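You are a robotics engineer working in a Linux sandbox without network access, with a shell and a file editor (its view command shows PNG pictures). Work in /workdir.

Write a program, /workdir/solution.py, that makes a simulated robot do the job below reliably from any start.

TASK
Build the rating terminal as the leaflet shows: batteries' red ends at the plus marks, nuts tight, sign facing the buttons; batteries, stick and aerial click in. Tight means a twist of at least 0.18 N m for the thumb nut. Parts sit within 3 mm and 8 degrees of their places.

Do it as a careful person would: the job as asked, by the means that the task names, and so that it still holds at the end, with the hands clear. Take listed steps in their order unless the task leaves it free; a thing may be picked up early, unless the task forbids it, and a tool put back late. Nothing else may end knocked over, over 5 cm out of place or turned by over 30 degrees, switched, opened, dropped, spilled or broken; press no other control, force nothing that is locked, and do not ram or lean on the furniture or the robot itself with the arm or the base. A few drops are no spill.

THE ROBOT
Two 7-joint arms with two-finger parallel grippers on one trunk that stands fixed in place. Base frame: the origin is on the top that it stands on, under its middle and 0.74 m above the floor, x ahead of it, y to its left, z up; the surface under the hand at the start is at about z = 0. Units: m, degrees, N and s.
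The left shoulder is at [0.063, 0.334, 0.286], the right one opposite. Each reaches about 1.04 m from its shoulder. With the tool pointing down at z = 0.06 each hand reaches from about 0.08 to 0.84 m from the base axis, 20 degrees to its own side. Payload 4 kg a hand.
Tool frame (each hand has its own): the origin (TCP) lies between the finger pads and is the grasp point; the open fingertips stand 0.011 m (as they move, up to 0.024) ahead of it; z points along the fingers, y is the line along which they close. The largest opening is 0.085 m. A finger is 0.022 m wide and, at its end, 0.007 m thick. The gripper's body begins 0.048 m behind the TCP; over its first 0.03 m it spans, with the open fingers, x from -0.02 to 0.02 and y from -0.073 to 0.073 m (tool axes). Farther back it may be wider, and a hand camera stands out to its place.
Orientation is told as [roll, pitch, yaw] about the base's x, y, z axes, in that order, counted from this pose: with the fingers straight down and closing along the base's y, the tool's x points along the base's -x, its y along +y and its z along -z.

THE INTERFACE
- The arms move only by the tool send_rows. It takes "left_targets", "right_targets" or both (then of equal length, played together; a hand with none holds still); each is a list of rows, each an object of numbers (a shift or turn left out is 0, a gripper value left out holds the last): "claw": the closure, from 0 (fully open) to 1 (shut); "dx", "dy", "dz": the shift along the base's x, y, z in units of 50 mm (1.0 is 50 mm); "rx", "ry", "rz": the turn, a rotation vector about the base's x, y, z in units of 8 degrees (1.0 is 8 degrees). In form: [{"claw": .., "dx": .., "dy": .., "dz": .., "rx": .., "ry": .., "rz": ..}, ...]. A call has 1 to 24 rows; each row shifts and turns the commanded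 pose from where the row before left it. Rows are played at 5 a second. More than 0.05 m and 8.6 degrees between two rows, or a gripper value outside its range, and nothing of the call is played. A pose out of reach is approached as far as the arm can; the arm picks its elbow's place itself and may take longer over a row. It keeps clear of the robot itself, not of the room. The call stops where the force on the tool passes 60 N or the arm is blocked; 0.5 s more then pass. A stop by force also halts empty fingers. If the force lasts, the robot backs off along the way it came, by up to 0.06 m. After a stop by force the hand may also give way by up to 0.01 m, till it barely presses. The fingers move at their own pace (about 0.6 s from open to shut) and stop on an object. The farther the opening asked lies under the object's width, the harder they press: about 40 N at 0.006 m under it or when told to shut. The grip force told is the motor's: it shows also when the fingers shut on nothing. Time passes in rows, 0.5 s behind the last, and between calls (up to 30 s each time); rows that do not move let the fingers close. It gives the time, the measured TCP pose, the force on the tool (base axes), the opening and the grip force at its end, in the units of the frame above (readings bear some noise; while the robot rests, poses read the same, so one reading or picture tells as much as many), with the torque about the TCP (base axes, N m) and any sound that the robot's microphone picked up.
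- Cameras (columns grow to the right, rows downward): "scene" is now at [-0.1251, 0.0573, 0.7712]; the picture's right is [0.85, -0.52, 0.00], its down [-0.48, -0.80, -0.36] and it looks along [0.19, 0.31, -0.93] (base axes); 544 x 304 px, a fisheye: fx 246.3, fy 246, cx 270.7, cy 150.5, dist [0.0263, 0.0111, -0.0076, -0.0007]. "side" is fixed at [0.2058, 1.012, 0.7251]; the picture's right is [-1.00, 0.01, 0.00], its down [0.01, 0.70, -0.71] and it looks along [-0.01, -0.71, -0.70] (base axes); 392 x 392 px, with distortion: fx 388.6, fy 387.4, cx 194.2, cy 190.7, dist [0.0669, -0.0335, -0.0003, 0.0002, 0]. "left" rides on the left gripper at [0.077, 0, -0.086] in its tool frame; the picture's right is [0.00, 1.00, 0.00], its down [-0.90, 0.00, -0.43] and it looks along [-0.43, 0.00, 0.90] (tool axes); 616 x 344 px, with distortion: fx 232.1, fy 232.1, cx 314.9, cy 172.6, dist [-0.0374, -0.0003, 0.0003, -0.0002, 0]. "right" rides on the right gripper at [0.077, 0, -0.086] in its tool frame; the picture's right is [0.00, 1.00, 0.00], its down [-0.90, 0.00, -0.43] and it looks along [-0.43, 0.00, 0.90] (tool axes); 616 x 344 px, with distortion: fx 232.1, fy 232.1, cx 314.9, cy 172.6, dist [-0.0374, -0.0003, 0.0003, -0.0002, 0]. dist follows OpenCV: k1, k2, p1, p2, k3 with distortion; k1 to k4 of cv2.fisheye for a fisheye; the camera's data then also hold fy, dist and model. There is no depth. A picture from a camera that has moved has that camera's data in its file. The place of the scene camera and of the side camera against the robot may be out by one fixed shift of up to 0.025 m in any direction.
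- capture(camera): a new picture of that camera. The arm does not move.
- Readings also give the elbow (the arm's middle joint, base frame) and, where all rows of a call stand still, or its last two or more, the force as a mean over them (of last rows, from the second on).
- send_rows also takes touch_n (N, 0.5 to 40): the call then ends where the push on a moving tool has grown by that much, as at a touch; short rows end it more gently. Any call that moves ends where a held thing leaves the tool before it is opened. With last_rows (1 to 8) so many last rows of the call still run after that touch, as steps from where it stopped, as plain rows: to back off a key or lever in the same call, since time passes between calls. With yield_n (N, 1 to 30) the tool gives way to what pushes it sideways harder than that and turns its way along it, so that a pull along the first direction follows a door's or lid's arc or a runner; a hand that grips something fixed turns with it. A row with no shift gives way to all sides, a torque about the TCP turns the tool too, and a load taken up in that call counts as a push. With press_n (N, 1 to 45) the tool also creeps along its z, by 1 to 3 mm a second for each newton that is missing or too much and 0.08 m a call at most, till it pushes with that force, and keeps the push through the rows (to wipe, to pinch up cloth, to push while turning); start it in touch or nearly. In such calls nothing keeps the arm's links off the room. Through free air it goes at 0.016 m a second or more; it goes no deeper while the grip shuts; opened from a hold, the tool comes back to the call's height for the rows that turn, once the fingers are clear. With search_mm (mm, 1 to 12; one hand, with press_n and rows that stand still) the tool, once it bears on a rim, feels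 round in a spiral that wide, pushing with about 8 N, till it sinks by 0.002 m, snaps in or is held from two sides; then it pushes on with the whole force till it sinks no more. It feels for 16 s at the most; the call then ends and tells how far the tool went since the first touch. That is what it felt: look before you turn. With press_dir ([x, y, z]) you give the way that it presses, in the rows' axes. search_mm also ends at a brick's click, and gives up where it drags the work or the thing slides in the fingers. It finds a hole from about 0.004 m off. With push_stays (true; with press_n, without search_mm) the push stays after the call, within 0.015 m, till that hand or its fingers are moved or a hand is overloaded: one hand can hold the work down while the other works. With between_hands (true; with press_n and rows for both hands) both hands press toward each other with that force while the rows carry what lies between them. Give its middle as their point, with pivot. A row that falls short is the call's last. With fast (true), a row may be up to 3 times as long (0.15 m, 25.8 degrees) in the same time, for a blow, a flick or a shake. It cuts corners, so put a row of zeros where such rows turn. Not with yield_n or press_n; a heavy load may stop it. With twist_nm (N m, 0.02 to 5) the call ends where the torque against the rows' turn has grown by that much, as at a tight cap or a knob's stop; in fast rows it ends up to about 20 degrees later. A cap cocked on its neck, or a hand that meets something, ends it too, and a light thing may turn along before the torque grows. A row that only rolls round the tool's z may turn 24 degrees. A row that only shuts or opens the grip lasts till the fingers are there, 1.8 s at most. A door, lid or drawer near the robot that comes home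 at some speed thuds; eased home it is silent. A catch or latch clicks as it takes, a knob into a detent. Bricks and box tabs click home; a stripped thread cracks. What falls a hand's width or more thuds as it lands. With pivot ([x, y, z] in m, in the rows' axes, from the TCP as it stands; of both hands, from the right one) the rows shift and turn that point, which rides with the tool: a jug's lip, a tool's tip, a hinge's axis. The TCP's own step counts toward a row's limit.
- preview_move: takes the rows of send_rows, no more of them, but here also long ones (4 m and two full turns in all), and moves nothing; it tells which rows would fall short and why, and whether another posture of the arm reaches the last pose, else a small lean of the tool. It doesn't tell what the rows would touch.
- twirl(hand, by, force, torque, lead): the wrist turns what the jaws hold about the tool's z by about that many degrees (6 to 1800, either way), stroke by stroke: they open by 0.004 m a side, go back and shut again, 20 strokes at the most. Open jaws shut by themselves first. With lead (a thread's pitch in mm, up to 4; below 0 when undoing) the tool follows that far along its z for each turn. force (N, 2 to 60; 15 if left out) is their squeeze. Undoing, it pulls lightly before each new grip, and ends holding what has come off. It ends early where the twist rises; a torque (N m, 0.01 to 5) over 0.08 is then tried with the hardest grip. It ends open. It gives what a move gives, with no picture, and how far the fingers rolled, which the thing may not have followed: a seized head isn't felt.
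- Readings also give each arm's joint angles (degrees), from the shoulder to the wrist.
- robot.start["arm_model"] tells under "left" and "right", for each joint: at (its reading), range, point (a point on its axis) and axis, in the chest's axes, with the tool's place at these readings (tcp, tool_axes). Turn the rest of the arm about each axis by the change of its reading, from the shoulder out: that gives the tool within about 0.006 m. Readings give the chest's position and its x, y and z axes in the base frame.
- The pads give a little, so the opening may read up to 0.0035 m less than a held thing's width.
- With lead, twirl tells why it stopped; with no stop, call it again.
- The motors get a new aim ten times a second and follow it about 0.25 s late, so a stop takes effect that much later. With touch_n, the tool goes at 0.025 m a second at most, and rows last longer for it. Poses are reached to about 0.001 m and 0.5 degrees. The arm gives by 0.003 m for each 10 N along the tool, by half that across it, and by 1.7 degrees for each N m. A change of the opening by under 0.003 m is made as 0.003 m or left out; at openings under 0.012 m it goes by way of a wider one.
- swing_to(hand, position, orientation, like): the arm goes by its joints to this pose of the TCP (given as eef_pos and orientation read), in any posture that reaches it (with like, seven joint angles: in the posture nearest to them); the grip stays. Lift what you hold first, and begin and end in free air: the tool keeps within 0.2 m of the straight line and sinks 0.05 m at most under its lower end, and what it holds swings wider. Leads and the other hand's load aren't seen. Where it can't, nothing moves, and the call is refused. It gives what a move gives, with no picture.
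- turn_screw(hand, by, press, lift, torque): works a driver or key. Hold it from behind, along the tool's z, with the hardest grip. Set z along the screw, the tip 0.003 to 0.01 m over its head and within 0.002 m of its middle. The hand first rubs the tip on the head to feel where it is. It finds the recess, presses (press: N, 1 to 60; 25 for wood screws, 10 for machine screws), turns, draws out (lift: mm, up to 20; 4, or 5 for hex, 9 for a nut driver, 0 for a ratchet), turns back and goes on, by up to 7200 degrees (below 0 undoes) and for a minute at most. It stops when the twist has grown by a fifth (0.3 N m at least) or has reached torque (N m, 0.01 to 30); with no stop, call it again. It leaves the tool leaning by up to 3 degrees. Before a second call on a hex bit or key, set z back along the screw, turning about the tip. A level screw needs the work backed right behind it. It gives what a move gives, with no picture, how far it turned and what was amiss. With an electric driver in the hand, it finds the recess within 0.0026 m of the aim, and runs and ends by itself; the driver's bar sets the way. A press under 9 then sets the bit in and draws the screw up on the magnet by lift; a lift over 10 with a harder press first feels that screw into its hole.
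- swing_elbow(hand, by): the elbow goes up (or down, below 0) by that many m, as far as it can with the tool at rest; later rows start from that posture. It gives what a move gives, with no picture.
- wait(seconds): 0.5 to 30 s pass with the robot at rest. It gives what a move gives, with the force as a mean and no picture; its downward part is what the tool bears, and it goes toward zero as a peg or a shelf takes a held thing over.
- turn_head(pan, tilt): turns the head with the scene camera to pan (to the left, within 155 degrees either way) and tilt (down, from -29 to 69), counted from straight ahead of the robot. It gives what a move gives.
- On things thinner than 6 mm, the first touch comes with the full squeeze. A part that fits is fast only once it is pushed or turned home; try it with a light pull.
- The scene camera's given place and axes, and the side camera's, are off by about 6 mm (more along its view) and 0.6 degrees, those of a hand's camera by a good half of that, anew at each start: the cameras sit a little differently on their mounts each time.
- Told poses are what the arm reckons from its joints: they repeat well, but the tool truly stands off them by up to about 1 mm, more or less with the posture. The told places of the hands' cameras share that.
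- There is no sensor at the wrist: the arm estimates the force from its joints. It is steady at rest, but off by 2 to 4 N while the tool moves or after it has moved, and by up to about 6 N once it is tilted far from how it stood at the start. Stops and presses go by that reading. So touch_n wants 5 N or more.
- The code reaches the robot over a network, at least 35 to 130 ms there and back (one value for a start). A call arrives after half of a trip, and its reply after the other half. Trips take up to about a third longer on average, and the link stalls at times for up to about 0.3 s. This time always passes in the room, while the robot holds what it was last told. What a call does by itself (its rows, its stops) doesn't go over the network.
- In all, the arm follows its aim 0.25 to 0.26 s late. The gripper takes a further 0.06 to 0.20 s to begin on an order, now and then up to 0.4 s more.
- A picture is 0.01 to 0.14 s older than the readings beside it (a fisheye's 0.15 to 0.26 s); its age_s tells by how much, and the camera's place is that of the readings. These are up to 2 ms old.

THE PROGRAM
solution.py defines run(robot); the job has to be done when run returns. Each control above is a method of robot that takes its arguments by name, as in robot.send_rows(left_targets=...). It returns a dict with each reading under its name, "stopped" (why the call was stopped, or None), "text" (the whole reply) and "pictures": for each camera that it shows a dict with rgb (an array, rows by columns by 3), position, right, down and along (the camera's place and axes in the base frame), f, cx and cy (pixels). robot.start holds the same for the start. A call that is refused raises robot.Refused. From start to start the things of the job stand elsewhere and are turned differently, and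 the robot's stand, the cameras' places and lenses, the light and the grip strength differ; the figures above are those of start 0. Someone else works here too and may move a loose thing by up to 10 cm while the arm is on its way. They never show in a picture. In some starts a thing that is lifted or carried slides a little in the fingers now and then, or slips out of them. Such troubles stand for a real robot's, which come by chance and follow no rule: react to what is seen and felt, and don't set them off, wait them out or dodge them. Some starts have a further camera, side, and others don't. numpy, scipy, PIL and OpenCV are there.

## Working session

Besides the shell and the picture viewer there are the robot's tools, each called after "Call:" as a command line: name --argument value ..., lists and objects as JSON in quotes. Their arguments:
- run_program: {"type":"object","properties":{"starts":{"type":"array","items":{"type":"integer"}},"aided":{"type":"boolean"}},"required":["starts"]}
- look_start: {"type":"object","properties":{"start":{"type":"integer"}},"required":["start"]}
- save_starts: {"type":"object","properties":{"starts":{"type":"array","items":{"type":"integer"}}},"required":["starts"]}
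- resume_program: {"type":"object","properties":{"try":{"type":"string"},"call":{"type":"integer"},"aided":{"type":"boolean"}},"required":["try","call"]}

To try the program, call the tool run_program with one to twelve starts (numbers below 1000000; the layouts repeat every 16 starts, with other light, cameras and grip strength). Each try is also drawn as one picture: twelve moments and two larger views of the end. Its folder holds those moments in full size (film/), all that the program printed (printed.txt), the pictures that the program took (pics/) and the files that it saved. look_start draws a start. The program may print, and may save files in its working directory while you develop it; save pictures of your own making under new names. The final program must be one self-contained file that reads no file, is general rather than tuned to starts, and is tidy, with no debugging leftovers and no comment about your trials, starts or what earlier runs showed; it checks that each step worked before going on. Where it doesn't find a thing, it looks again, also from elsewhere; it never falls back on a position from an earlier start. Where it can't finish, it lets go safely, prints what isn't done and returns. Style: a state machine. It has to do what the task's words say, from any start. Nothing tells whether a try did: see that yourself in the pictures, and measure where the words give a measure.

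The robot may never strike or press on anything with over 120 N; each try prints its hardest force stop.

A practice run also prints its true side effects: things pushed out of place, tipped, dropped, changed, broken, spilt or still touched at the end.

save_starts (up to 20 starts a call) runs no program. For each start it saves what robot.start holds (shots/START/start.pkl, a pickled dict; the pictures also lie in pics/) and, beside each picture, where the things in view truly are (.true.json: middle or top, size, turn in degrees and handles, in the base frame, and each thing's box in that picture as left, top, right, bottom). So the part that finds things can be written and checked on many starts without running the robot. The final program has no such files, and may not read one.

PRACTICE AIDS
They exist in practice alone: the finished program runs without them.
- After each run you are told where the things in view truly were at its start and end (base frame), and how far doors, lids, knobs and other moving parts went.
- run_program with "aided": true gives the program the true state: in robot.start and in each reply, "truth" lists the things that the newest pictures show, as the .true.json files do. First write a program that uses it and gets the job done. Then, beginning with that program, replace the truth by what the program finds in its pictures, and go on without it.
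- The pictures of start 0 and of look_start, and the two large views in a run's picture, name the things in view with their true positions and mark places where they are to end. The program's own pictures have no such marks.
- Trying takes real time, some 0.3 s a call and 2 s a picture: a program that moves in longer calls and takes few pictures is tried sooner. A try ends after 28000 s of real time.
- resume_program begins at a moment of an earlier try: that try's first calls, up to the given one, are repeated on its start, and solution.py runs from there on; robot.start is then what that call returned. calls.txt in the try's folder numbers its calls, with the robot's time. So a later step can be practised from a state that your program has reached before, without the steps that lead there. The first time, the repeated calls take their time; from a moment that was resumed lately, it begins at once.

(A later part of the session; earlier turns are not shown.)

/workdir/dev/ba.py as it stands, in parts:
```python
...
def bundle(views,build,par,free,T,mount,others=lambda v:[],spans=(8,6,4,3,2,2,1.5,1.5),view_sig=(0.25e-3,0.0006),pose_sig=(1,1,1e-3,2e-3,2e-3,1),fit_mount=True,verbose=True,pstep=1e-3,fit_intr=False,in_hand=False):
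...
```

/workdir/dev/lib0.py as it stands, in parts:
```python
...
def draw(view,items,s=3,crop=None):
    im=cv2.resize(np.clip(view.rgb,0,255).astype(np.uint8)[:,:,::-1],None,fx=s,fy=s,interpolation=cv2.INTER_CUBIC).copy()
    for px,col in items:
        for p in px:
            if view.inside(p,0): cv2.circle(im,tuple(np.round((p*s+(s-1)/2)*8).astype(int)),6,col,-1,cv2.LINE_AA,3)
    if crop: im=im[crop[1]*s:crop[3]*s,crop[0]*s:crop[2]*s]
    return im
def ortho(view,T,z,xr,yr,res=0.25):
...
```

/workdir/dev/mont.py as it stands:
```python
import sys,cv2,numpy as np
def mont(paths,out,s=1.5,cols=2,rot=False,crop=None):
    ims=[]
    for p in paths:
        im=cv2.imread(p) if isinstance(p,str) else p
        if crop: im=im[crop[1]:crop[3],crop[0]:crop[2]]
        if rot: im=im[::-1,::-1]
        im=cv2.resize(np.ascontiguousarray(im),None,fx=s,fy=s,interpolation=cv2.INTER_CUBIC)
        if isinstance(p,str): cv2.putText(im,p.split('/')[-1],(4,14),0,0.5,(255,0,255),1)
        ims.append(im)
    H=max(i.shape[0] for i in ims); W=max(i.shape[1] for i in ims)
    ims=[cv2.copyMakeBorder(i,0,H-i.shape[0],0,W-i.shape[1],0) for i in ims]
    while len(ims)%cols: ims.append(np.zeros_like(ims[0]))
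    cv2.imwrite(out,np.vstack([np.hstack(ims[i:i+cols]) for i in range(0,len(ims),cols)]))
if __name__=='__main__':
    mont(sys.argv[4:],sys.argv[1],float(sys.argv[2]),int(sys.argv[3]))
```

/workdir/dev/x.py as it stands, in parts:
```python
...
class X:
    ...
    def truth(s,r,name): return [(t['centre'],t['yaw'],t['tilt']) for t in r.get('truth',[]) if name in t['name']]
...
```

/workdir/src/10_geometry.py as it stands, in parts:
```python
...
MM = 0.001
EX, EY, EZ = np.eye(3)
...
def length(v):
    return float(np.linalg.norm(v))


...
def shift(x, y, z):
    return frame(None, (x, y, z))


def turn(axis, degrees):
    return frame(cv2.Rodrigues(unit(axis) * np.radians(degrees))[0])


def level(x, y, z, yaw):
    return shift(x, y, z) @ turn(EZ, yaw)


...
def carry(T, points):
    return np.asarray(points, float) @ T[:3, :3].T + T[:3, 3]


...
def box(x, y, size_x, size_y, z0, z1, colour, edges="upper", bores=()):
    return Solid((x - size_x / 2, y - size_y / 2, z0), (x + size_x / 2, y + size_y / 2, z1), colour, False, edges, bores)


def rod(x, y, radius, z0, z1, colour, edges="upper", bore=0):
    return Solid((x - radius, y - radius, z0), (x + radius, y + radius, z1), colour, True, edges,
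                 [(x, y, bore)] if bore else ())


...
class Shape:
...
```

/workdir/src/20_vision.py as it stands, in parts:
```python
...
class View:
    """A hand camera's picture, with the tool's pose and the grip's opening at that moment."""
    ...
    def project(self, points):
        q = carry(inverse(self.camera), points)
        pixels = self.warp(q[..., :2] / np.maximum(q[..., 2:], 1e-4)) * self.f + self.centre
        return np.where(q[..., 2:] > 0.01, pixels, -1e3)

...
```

View /workdir/v/a.png

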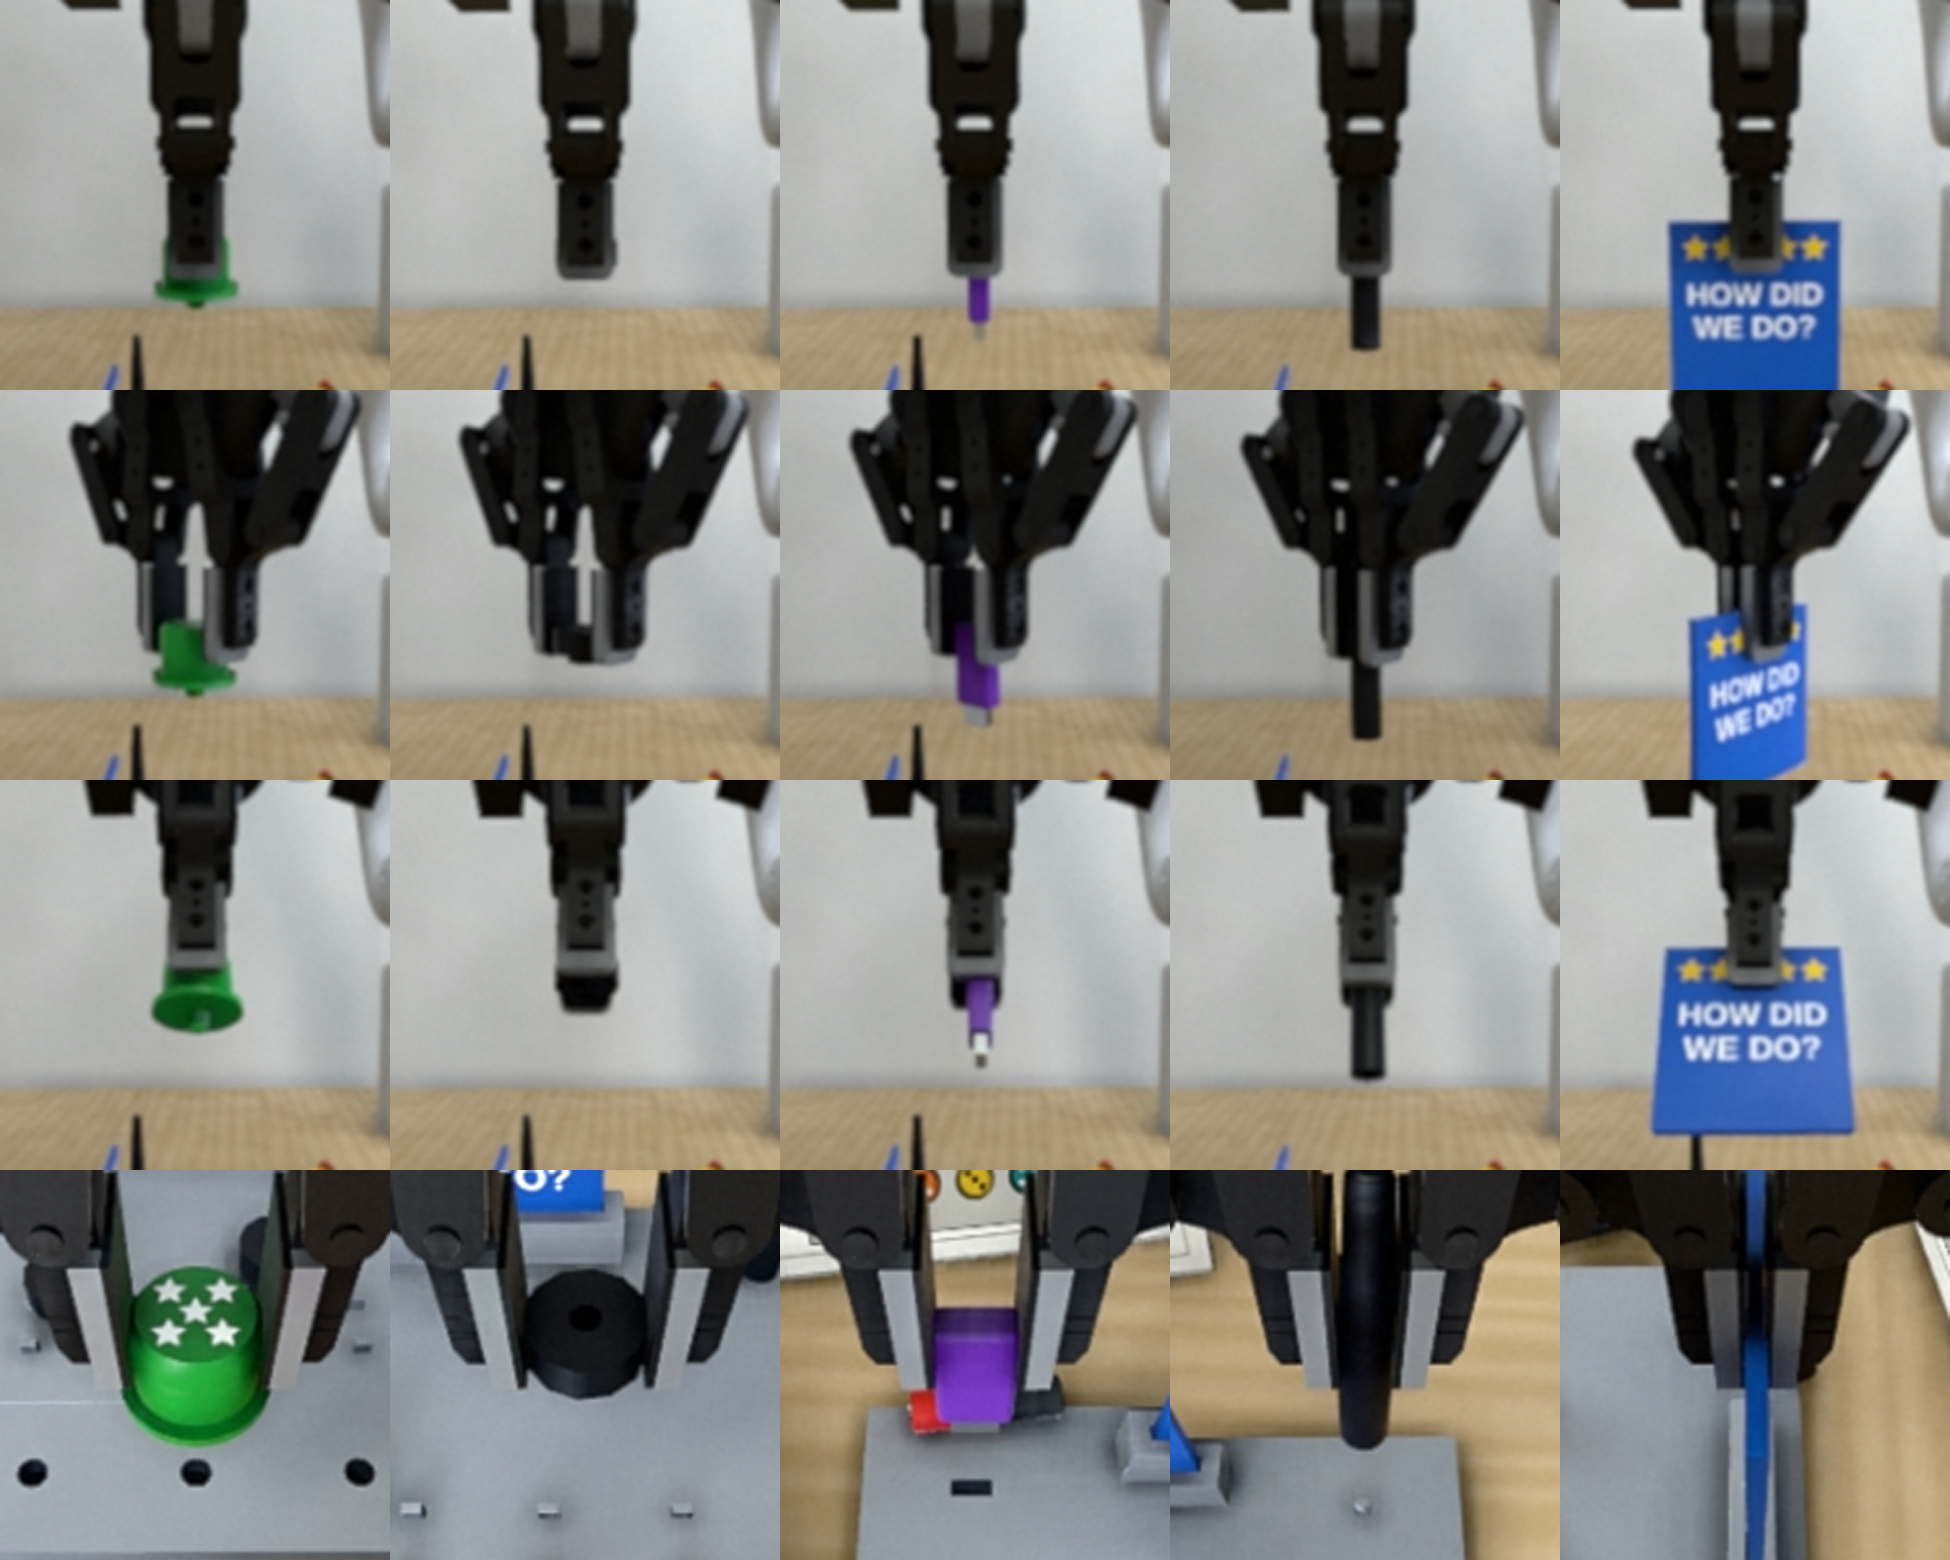

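```bash
cd /workdir/dev; cat > g4.py <<'E'
from ba import *
from mont import mont
L=pickle.load(open('../runs/008_start0/log.pkl','rb'))
M=pickle.load(open('case0.pkl','rb'))[1]
V=[View(l['pic'],M,l['read'][l['cam']+'_grip_width']) for l in L]
def tip(w): return 11+np.sqrt(57.5**2-(w/2-5.7)**2)-44
def hand(w):
    w*=1e3; t=tip(w); S=[]
    for s in(-1,1): S+=[box(0,s*(w/2+4),23,8.5,t-38,t+.5,UNSEEN,None),box(0,s*(w/2+11),18,8,t-38,t-4,UNSEEN,None),box(0,s*(w/2+20),40,44,-80,t-37,UNSEEN,None)]
    return Shape(S)
TR=(130,138,148)
def tray(p):
    S=[box(0,0,p['L'],p['W'],0,p['h'],TR,'all')]
    S+=[box(p['bx'],p['by'],p['bl'],p['bw'],p['h'],p['bh'],TR)]
    S+=[rod(k*50+p['hx'],p['hy'],p['hr'],p['h'],p['h']+.05,(20,20,25),'top') for k in range(-2,3)]
    return Shape(S)
T0=level(.2975,-.025,0,-90)
oth=lambda v:[(hand(v.width),v.tool)]
cv2.imwrite('../v/b.png',np.hstack([ortho(V[i],T0,12,(-140,140),(-125,125),0.3) for i in (1,2)]))
par=dict(L=240,W=210,h=12,bx=0,by=82.5,bl=84,bw=18,bh=27,hx=0,hy=-82.5,hr=4.2)
par,TT,_,E=bundle(V[:8],tray,par,list(par),T0,M,oth,spans=(10,8,6,5,4,3,3,2,2,1.5),pose_sig=(1,1,1e-4,1e-4,1e-4,1),fit_mount=False)
TS=tray(par)
oth=lambda v:[(hand(v.width),v.tool),(TS,TT)]
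ims=[]
def go(name,build,par,free,T,vs=range(8)):
    print('==',name)
    W=[V[i] for i in vs]
    par,T,_,E=bundle(W,build,par,free,T,M,oth,spans=(5,4,3,3,2,2,1.5),pose_sig=(1,1,1e-5,1e-2,1e-2,1 if name in('stick','sign') else 1e-3),fit_mount=False)
    for i in np.argsort([-len(e.points) for e in E])[:3]:
        c=W[i].project(carry(T,build(par).middle)).astype(int); r=45 if name not in('sign','aerial') else 90
        im=draw(W[i],[(W[i].project(carry(T,E[i].points)),(255,0,255))],4 if r==45 else 2,(max(c[0]-r,0),max(c[1]-r,0),c[0]+r,c[1]+r)); ims.append(im)
G=(30,150,50)
go('button',lambda p:Shape([rod(0,0,3.7,0,p['s'],G,None),rod(0,0,p['fr'],p['s'],p['fh'],G,'all'),rod(0,0,p['cr'],p['fh'],p['ch'],G,'upper')]),dict(s=7,fr=17.5,fh=10,cr=14,ch=30),['fr','fh','cr','ch'],level(.214,-.025,.005,0))
K=(35,37,42)
go('nut',lambda p:Shape([rod(0,0,p['r'],0,p['h'],K,'all'),rod(0,0,p['b'],p['h'],p['h']+.05,(5,5,5),'top')]),dict(r=13,h=14,b=3),['r','h','b'],level(.295,-.053,.012,0))
go('stick',lambda p:Shape([box(0,0,12,4.5,0,p['s'],(160,160,165),'upper'),box(0,0,p['l'],p['w'],p['s'],p['h'],(105,35,160),'all')]),dict(s=10,l=18,w=9,h=42),['s','l','w','h'],level(.369,.065,.004,-90))
go('aerial',lambda p:Shape([rod(0,0,p[f'r{i}'],10*i,10*i+10 if i<7 else p['h'],K,'upper') for i in range(8)]),dict(r0=6.3,r1=6.3,r2=6.3,r3=6.3,r4=6,r5=5.5,r6=5,r7=4.5,h=80),[f'r{i}' for i in range(8)]+['h'],level(.369,-.115,.012,0))
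go('sign',lambda p:Shape([box(0,0,p['l'],p['w'],0,p['h'],(25,75,180),'all')]),dict(l=70,w=4,h=75),['l','w','h'],level(.379,-.025,.012,-90))
go('battery',lambda p:Shape([rod(0,0,p['r'],p['a'],p['b'],K,'all'),rod(0,0,p['r'],p['b'],p['c'],(200,40,30),'all')]),dict(r=7,a=-24.5,b=9,c=23.5),['r','a','b','c'],level(.396,.06,.019,98)@turn(EY,90))
mont([ims[3*k+j] for j in range(3) for k in range(6)],'../v/a.png',0.9,6)
E
python g4.py | grep -v -E "mount|view dev"
```

```text
rms/inl 0.34/0.53 0.32/0.46 0.31/0.48 0.30/0.59 0.36/0.54 0.31/0.65 0.36/0.34 0.34/0.46 bias -0.329
pose [295.351 -24.924  -0.001] rpy [ -0.003   0.001 -90.13 ]
L=254.15(0.23) W=216.25(0.20) h=9.80(0.21) bx=-0.22(0.11) by=82.95(0.20) bl=83.59(0.21) bw=23.20(0.25) bh=28.71(0.26) hx=-0.49(0.09) hy=-82.36(0.11) hr=4.66(0.11)
== button
rms/inl 0.14/1.00 0.28/0.93 0.33/0.86 0.30/0.92 0.33/0.80 0.27/0.83 0.00/0.00 0.31/0.81 bias 0.846
pose [213.668 -24.805   5.   ] rpy [-0.393 -0.083  0.   ]
fr=16.87(0.09) fh=9.56(0.27) cr=12.08(0.05) ch=29.00(0.20)
== nut
rms/inl 0.19/0.99 0.24/0.96 0.26/0.98 0.25/0.93 0.30/0.88 0.26/0.86 0.32/0.80 0.27/0.89 bias -0.304
pose [294.918 -53.352  12.004] rpy [-0.764  0.007 -0.   ]
r=12.77(0.07) h=12.15(0.17) b=3.19(0.07)
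== stick
rms/inl 0.00/0.00 0.37/0.44 0.51/0.47 0.25/0.86 0.20/0.84 0.33/0.77 0.31/0.60 0.00/0.00 bias -0.436
pose [368.922  64.91    4.   ] rpy [  0.27   -0.467 -89.921]
s=8.13(0.31) l=16.70(0.18) w=9.01(0.17) h=40.68(0.27)
== aerial
rms/inl 0.16/1.00 0.18/0.96 0.14/1.00 0.23/0.95 0.00/0.00 0.14/1.00 0.20/1.00 0.18/0.97 bias -0.156
pose [ 368.356 -114.644   11.999] rpy [0.017 0.27  0.   ]
r0=6.30(0.08) r1=6.24(0.08) r2=6.22(0.08) r3=5.90(0.07) r4=5.50(0.07) r5=5.05(0.07) r6=4.52(1.00) r7=4.03(0.09) h=77.07(0.30)
== sign
rms/inl 0.17/0.71 0.16/0.72 0.16/0.73 0.13/0.72 0.24/0.83 0.34/1.00 0.15/0.71 0.12/0.45 bias 0.19
pose [378.945 -25.168  12.   ] rpy [ -0.133  -0.124 -90.157]
l=69.56(0.24) w=3.92(0.16) h=73.91(0.23)
== battery
rms/inl 0.22/0.93 0.27/0.86 0.20/0.97 0.31/0.87 0.33/0.75 0.23/0.56 0.23/0.90 0.00/0.00 bias -0.347
pose [395.88   59.983  18.314] rpy [-179.761   89.841  -82.325]
r=6.87(0.12) a=-24.63(0.17) b=9.09(0.15) c=24.53(0.18)
```

View /workdir/v/a.png

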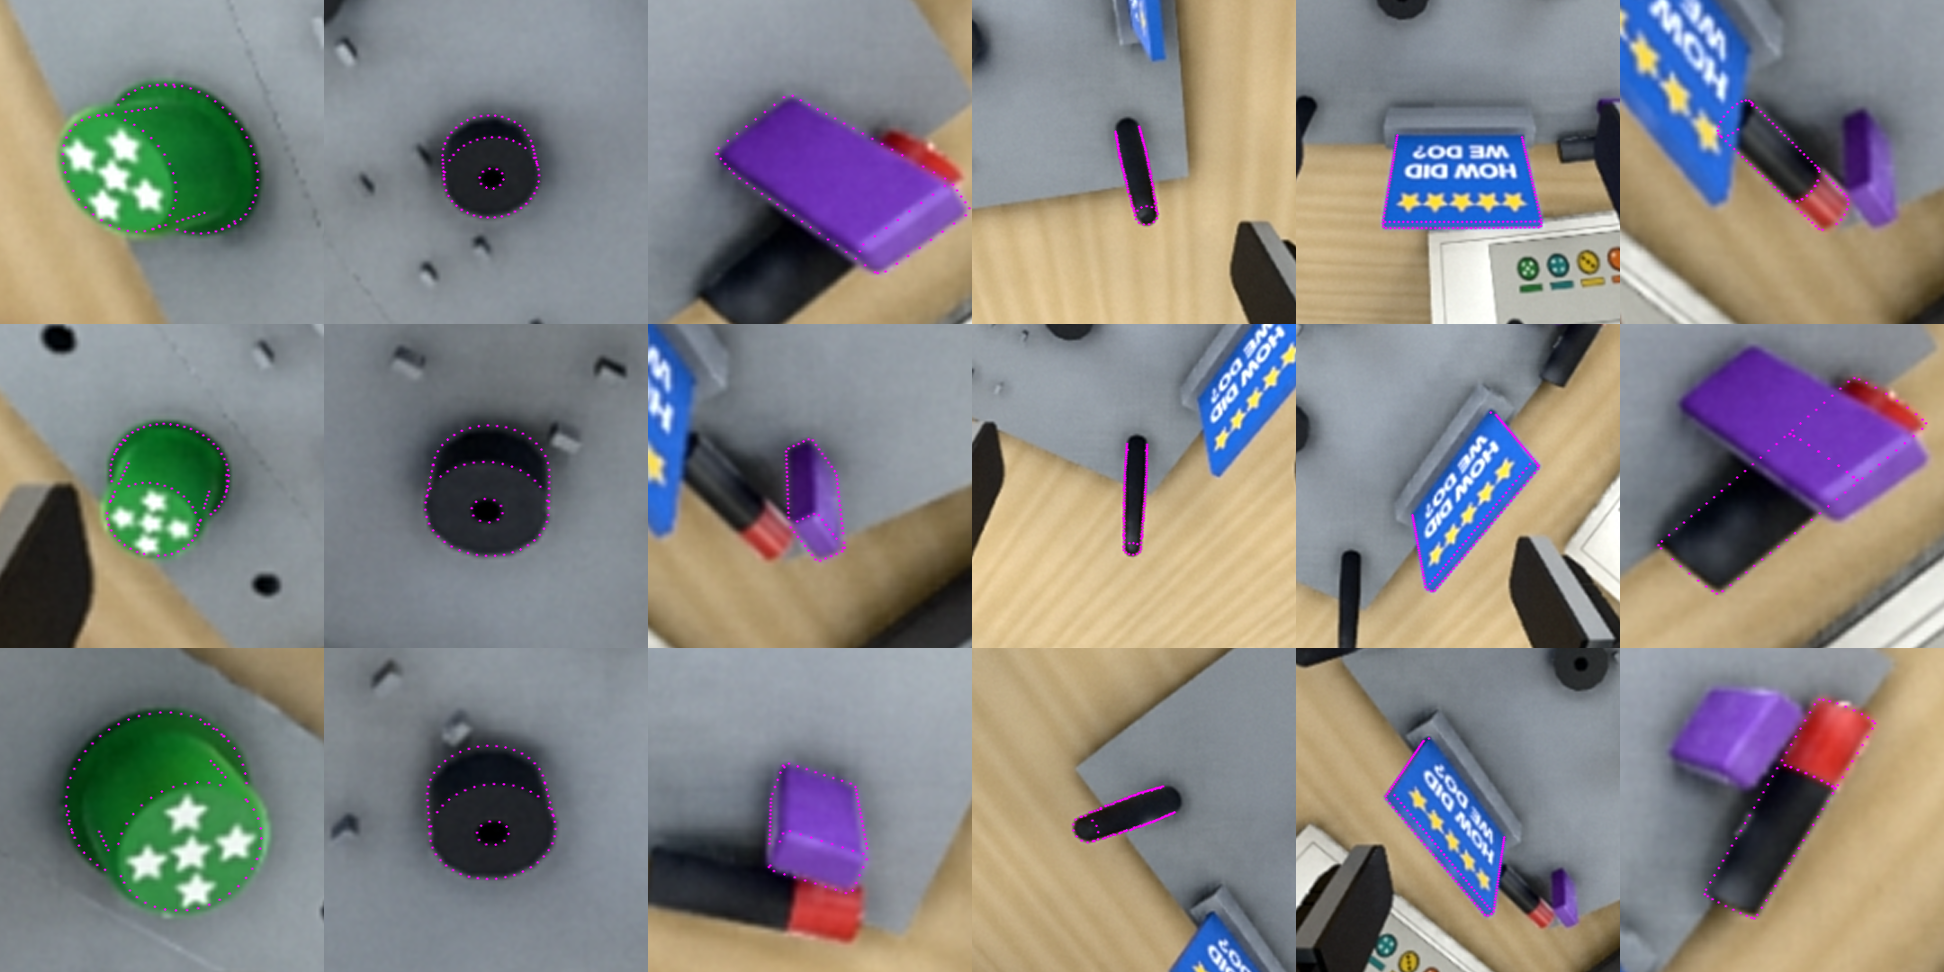

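View /workdir/v/b.png

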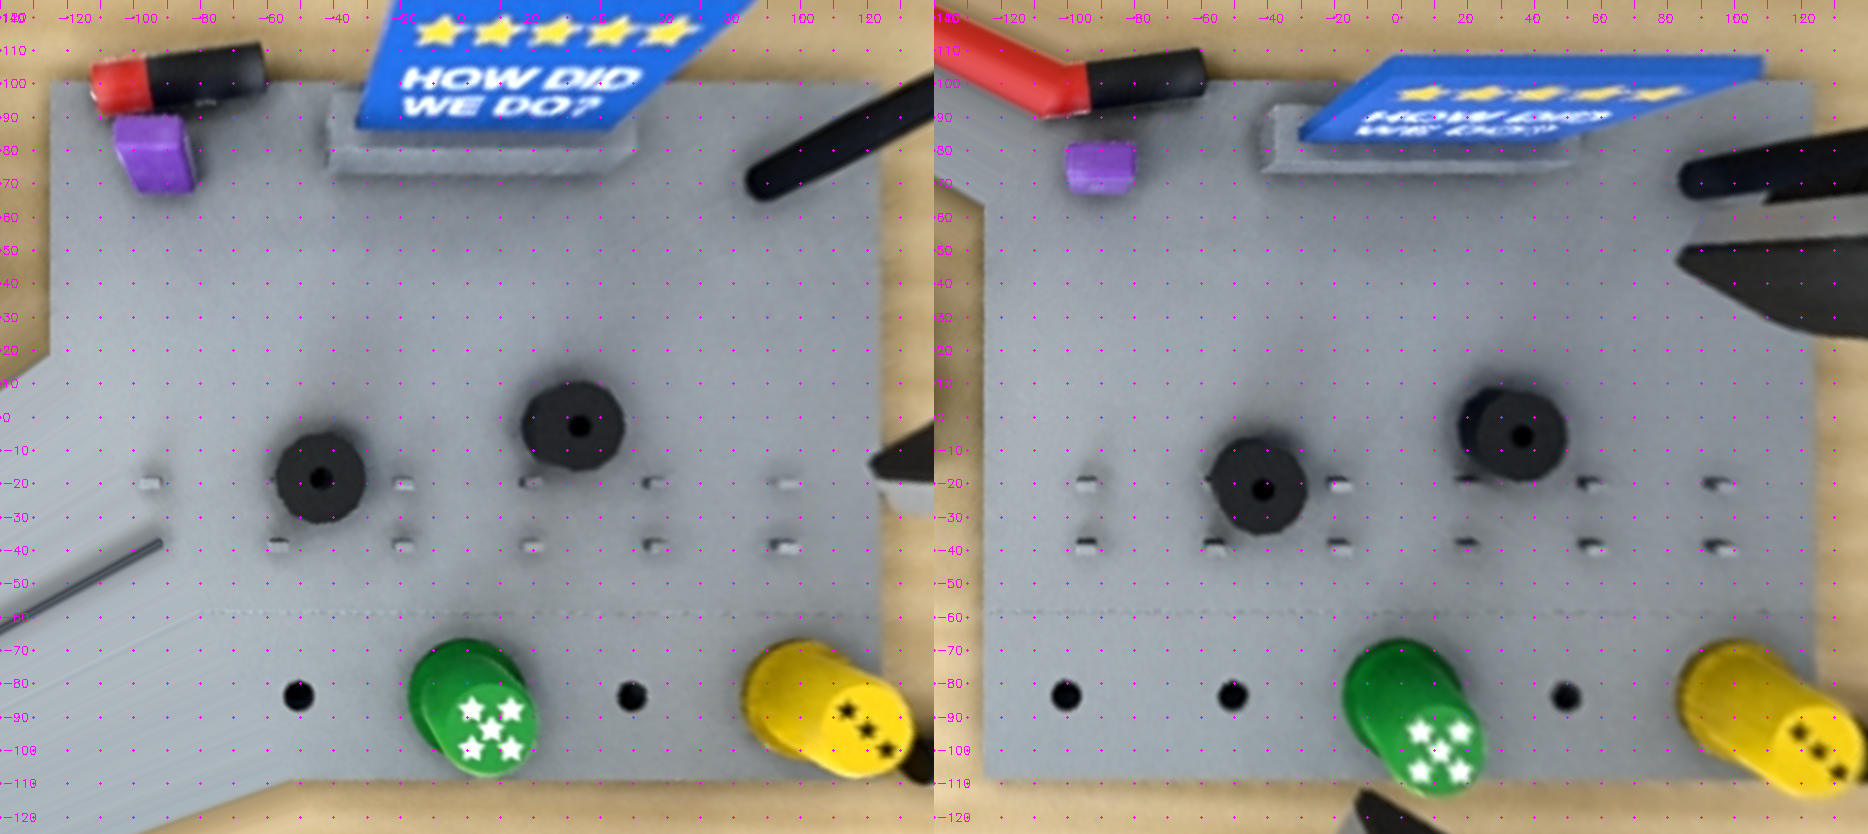

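```bash
cd /workdir/dev
cat > r1.py <<'E'
from lib0 import *
sys.path.insert(0,'..'); from truthlib import truth
B={'L':np.array([.06,.33,.2858]),'R':np.array([.06,-.33,.2858])}
def d(h,p,z): return length(np.array([p[0],p[1],z+.3095])-B[h])
def who(p,z): return ''.join(h for h in B if .247<d(h,p,z)<.72) or '--'
ims=[]
for i in range(16):
    t=truth(i); g=lambda n:[x for x in t if n in x['name']]
    c=g('case')[0]; T=level(*c['centre'][:2],0,c['yaw']); P=lambda x,y:carry(T,(x*MM,y*MM,0))
    pl=g('plate')[0]; Tp=level(*pl['centre'][:2],0,pl['yaw'])
    print(i,c['centre'][:2],c['yaw'],'bat',[who(P(x,36),.037) for x in(-67,0,67)],'btn',[who(P(x,-34),.05) for x in(-84,-42,0,42,84)],'plate',who(P(0,46),.058),'from',who(carry(Tp,(0,.046,0)),.044),'nut',[who(P(x,36),.06) for x in(-113,113)],'board from',who(g('board')[0]['centre'],.04))
    im=np.full((400,520,3),255,np.uint8); px=lambda p:(int(round(320-p[1]*400)),int(round(330-p[0]*400)))
    for h in B:
        for r in(.235,.715): cv2.circle(im,px(B[h]),int(r*400),(200,200,255) if h=='L' else (255,200,200))
        cv2.circle(im,px(B[h]),18,(0,0,0))
    cv2.circle(im,px((0,0)),22,(0,0,0))
    for x in t:
        Tx=level(*x['centre'][:2],0,x['yaw']); s=np.array(x['size'][:2])/2
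        cv2.polylines(im,[np.array([px(carry(Tx,(a*s[0],b*s[1],0))) for a,b in((1,1),(1,-1),(-1,-1),(-1,1))])],True,(0,0,200) if 'batt' in x['name'] else (0,140,0) if 'button' in x['name'] else (0,0,0))
    s=g('sign')[0]; Tx=level(*s['centre'][:2],0,s['yaw'])@shift(0,-.087,0)
    cv2.polylines(im,[np.array([px(carry(Tx,(a*.125,b*.105,0))) for a,b in((1,1),(1,-1),(-1,-1),(-1,1))])],True,(150,150,150))
    for x in(-113,113): cv2.circle(im,px(P(x,36)),3,(255,0,0),-1)
    cv2.circle(im,px(carry(Tp,(0,.046,0))),3,(255,0,255),-1)
    cv2.putText(im,str(i),(5,95),0,.7,(0,0,0)); ims.append(im[70:360])
from mont import mont
mont(ims,'../v/a.png',0.95,4)
E
python r1.py | sed "s/'//g"
```

```text
0 [0.303, 0.271] -71.0 bat [L, LR, LR] btn [R, R, R, LR, LR] plate LR from L nut [L, LR] board from L
1 [0.245, 0.266] -88.0 bat [R, R, LR] btn [R, R, R, R, R] plate LR from L nut [--, LR] board from L
2 [0.253, 0.193] 11.0 bat [R, R, LR] btn [R, LR, LR, LR, LR] plate R from -- nut [R, LR] board from L
3 [0.242, 0.405] -100.0 bat [L, --, R] btn [--, --, --, R, R] plate L from L nut [L, R] board from L
4 [0.305, 0.256] -91.0 bat [LR, LR, LR] btn [R, R, R, LR, LR] plate LR from L nut [L, LR] board from L
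5 [0.32, 0.218] 73.0 bat [LR, LR, LR] btn [LR, LR, LR, LR, LR] plate LR from L nut [LR, LR] board from L
6 [0.302, 0.067] 101.0 bat [LR, LR, LR] btn [LR, LR, LR, LR, LR] plate LR from -- nut [LR, LR] board from L
7 [0.275, 0.289] 0.0 bat [R, R, LR] btn [R, R, R, LR, LR] plate R from L nut [R, L] board from L
8 [0.245, 0.167] -94.0 bat [LR, LR, LR] btn [R, R, R, LR, LR] plate LR from -- nut [LR, LR] board from L
9 [0.293, 0.235] 85.0 bat [LR, R, R] btn [LR, LR, LR, LR, LR] plate R from -- nut [LR, R] board from L
10 [0.227, 0.257] 92.0 bat [R, R, R] btn [LR, R, R, R, R] plate R from L nut [R, R] board from L
11 [0.269, 0.263] -96.0 bat [LR, LR, LR] btn [R, R, R, R, R] plate LR from L nut [L, LR] board from L
12 [0.255, 0.341] 180.0 bat [LR, R, R] btn [L, L, --, --, R] plate R from L nut [LR, R] board from L
13 [0.281, 0.27] -84.0 bat [LR, LR, LR] btn [R, R, R, R, LR] plate LR from L nut [L, LR] board from L
14 [0.252, 0.167] -91.0 bat [LR, LR, LR] btn [R, R, R, LR, LR] plate LR from L nut [LR, LR] board from L
15 [0.273, 0.259] -86.0 bat [LR, LR, LR] btn [R, R, R, R, LR] plate LR from L nut [L, LR] board from L
```

View /workdir/v/a.png

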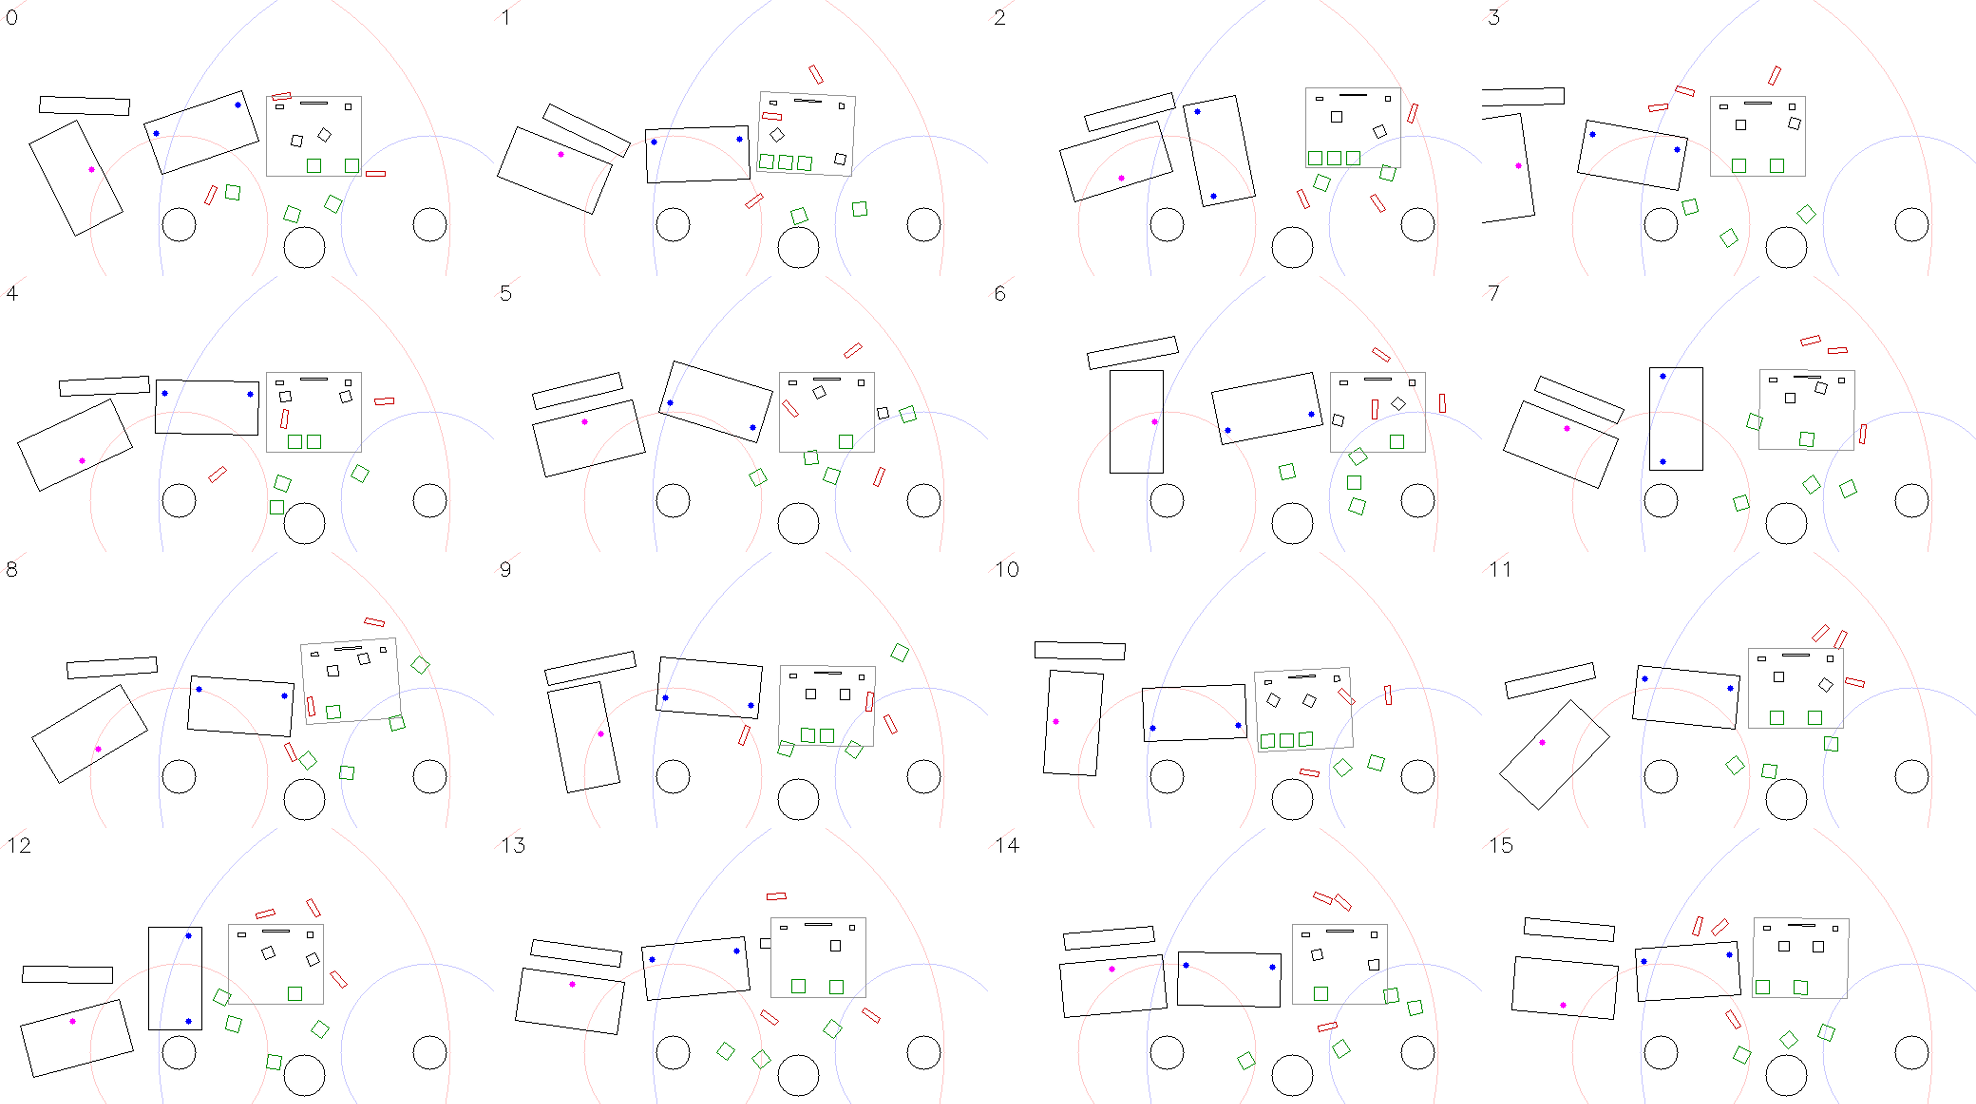

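```bash
cd /workdir/dev
python -c "
import pickle,numpy as np,cv2
from mont import mont
ims=[]
for i in range(16):
    s=pickle.load(open(f'../shots/{i}/start.pkl','rb')); ims.append(s['pictures']['right' if i%4 else 'left']['rgb'][::-1,::-1,::-1])
    print(i,s['left_eef_pos'],s['left_orientation'],s['right_eef_pos'],s['right_orientation'],s['chest position'],s['right_grip_width'])
mont(ims,'../v/a.png',0.8,4)
"
```

```text
0 [0.4352, 0.3952, 0.3459] [0.0, -0.1, 0.0] [0.3751, -0.0202, 0.3023] [0.0, 0.1, 0.0] [0.0001, -0.0, 0.2858] 0.0852
1 [0.4503, 0.4355, 0.3293] [0.0, 0.0, 0.0] [0.3737, -0.0435, 0.2901] [0.0, 0.0, 0.0] [0.0, 0.0001, 0.2859] 0.0851
2 [0.426, 0.1726, 0.2493] [0.0, -0.1, -0.1] [0.4777, -0.2592, 0.2994] [0.0, -0.1, 0.0] [0.0, -0.0002, 0.2857] 0.085
3 [0.3789, 0.4653, 0.3227] [-0.1, 0.0, 0.1] [0.3709, 0.0635, 0.2401] [0.0, 0.0, 0.1] [0.0001, -0.0002, 0.286] 0.0852
4 [0.4468, 0.592, 0.2681] [0.0, -0.1, 0.0] [0.3765, -0.0025, 0.2481] [0.0, 0.0, 0.1] [-0.0, 0.0001, 0.2857] 0.0851
5 [0.4452, 0.1162, 0.3147] [0.0, 0.0, 0.1] [0.4911, -0.2321, 0.2421] [0.0, -0.1, 0.0] [-0.0, 0.0001, 0.2859] 0.085
6 [0.374, -0.0405, 0.2685] [0.0, 0.0, 0.0] [0.4743, -0.5842, 0.2535] [-0.1, 0.0, 0.1] [0.0001, 0.0001, 0.2859] 0.0853
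7 [0.5211, 0.4076, 0.2881] [0.1, -0.1, -0.1] [0.4437, -0.1207, 0.279] [0.1, -0.1, 0.2] [0.0, 0.0, 0.2859] 0.0851
8 [0.4495, 0.096, 0.3058] [0.1, -0.1, 0.0] [0.4731, -0.2678, 0.2924] [0.0, 0.0, 0.0] [-0.0001, 0.0, 0.2859] 0.0851
9 [0.448, 0.1051, 0.3076] [0.0, -0.1, 0.0] [0.4739, -0.2658, 0.2416] [0.0, 0.0, 0.0] [-0.0001, -0.0, 0.2855] 0.0853
10 [0.4116, 0.2047, 0.266] [-0.1, -0.1, 0.0] [0.5036, -0.205, 0.2803] [0.0, -0.1, 0.0] [-0.0001, -0.0003, 0.2858] 0.0851
11 [0.508, 0.2804, 0.2698] [0.0, 0.0, 0.0] [0.3674, -0.0797, 0.3313] [-0.1, 0.1, 0.2] [0.0, -0.0, 0.2858] 0.0851
12 [0.3745, 0.4971, 0.3399] [0.0, 0.1, -0.1] [0.4987, -0.3356, 0.2442] [0.0, 0.0, 0.0] [0.0001, 0.0, 0.2858] 0.0853
13 [0.4894, 0.3934, 0.2505] [0.2, 0.0, 0.0] [0.4394, -0.1357, 0.3018] [0.1, 0.0, 0.0] [0.0, 0.0001, 0.2858] 0.0851
14 [0.536, 0.0907, 0.2826] [0.0, 0.1, 0.0] [0.4206, -0.3446, 0.3223] [0.0, -0.1, 0.0] [0.0001, -0.0001, 0.2857] 0.0853
15 [0.4533, 0.3886, 0.2862] [0.0, 0.0, 0.0] [0.3761, -0.0124, 0.2502] [0.0, 0.0, 0.0] [-0.0001, -0.0, 0.2858] 0.0853
```

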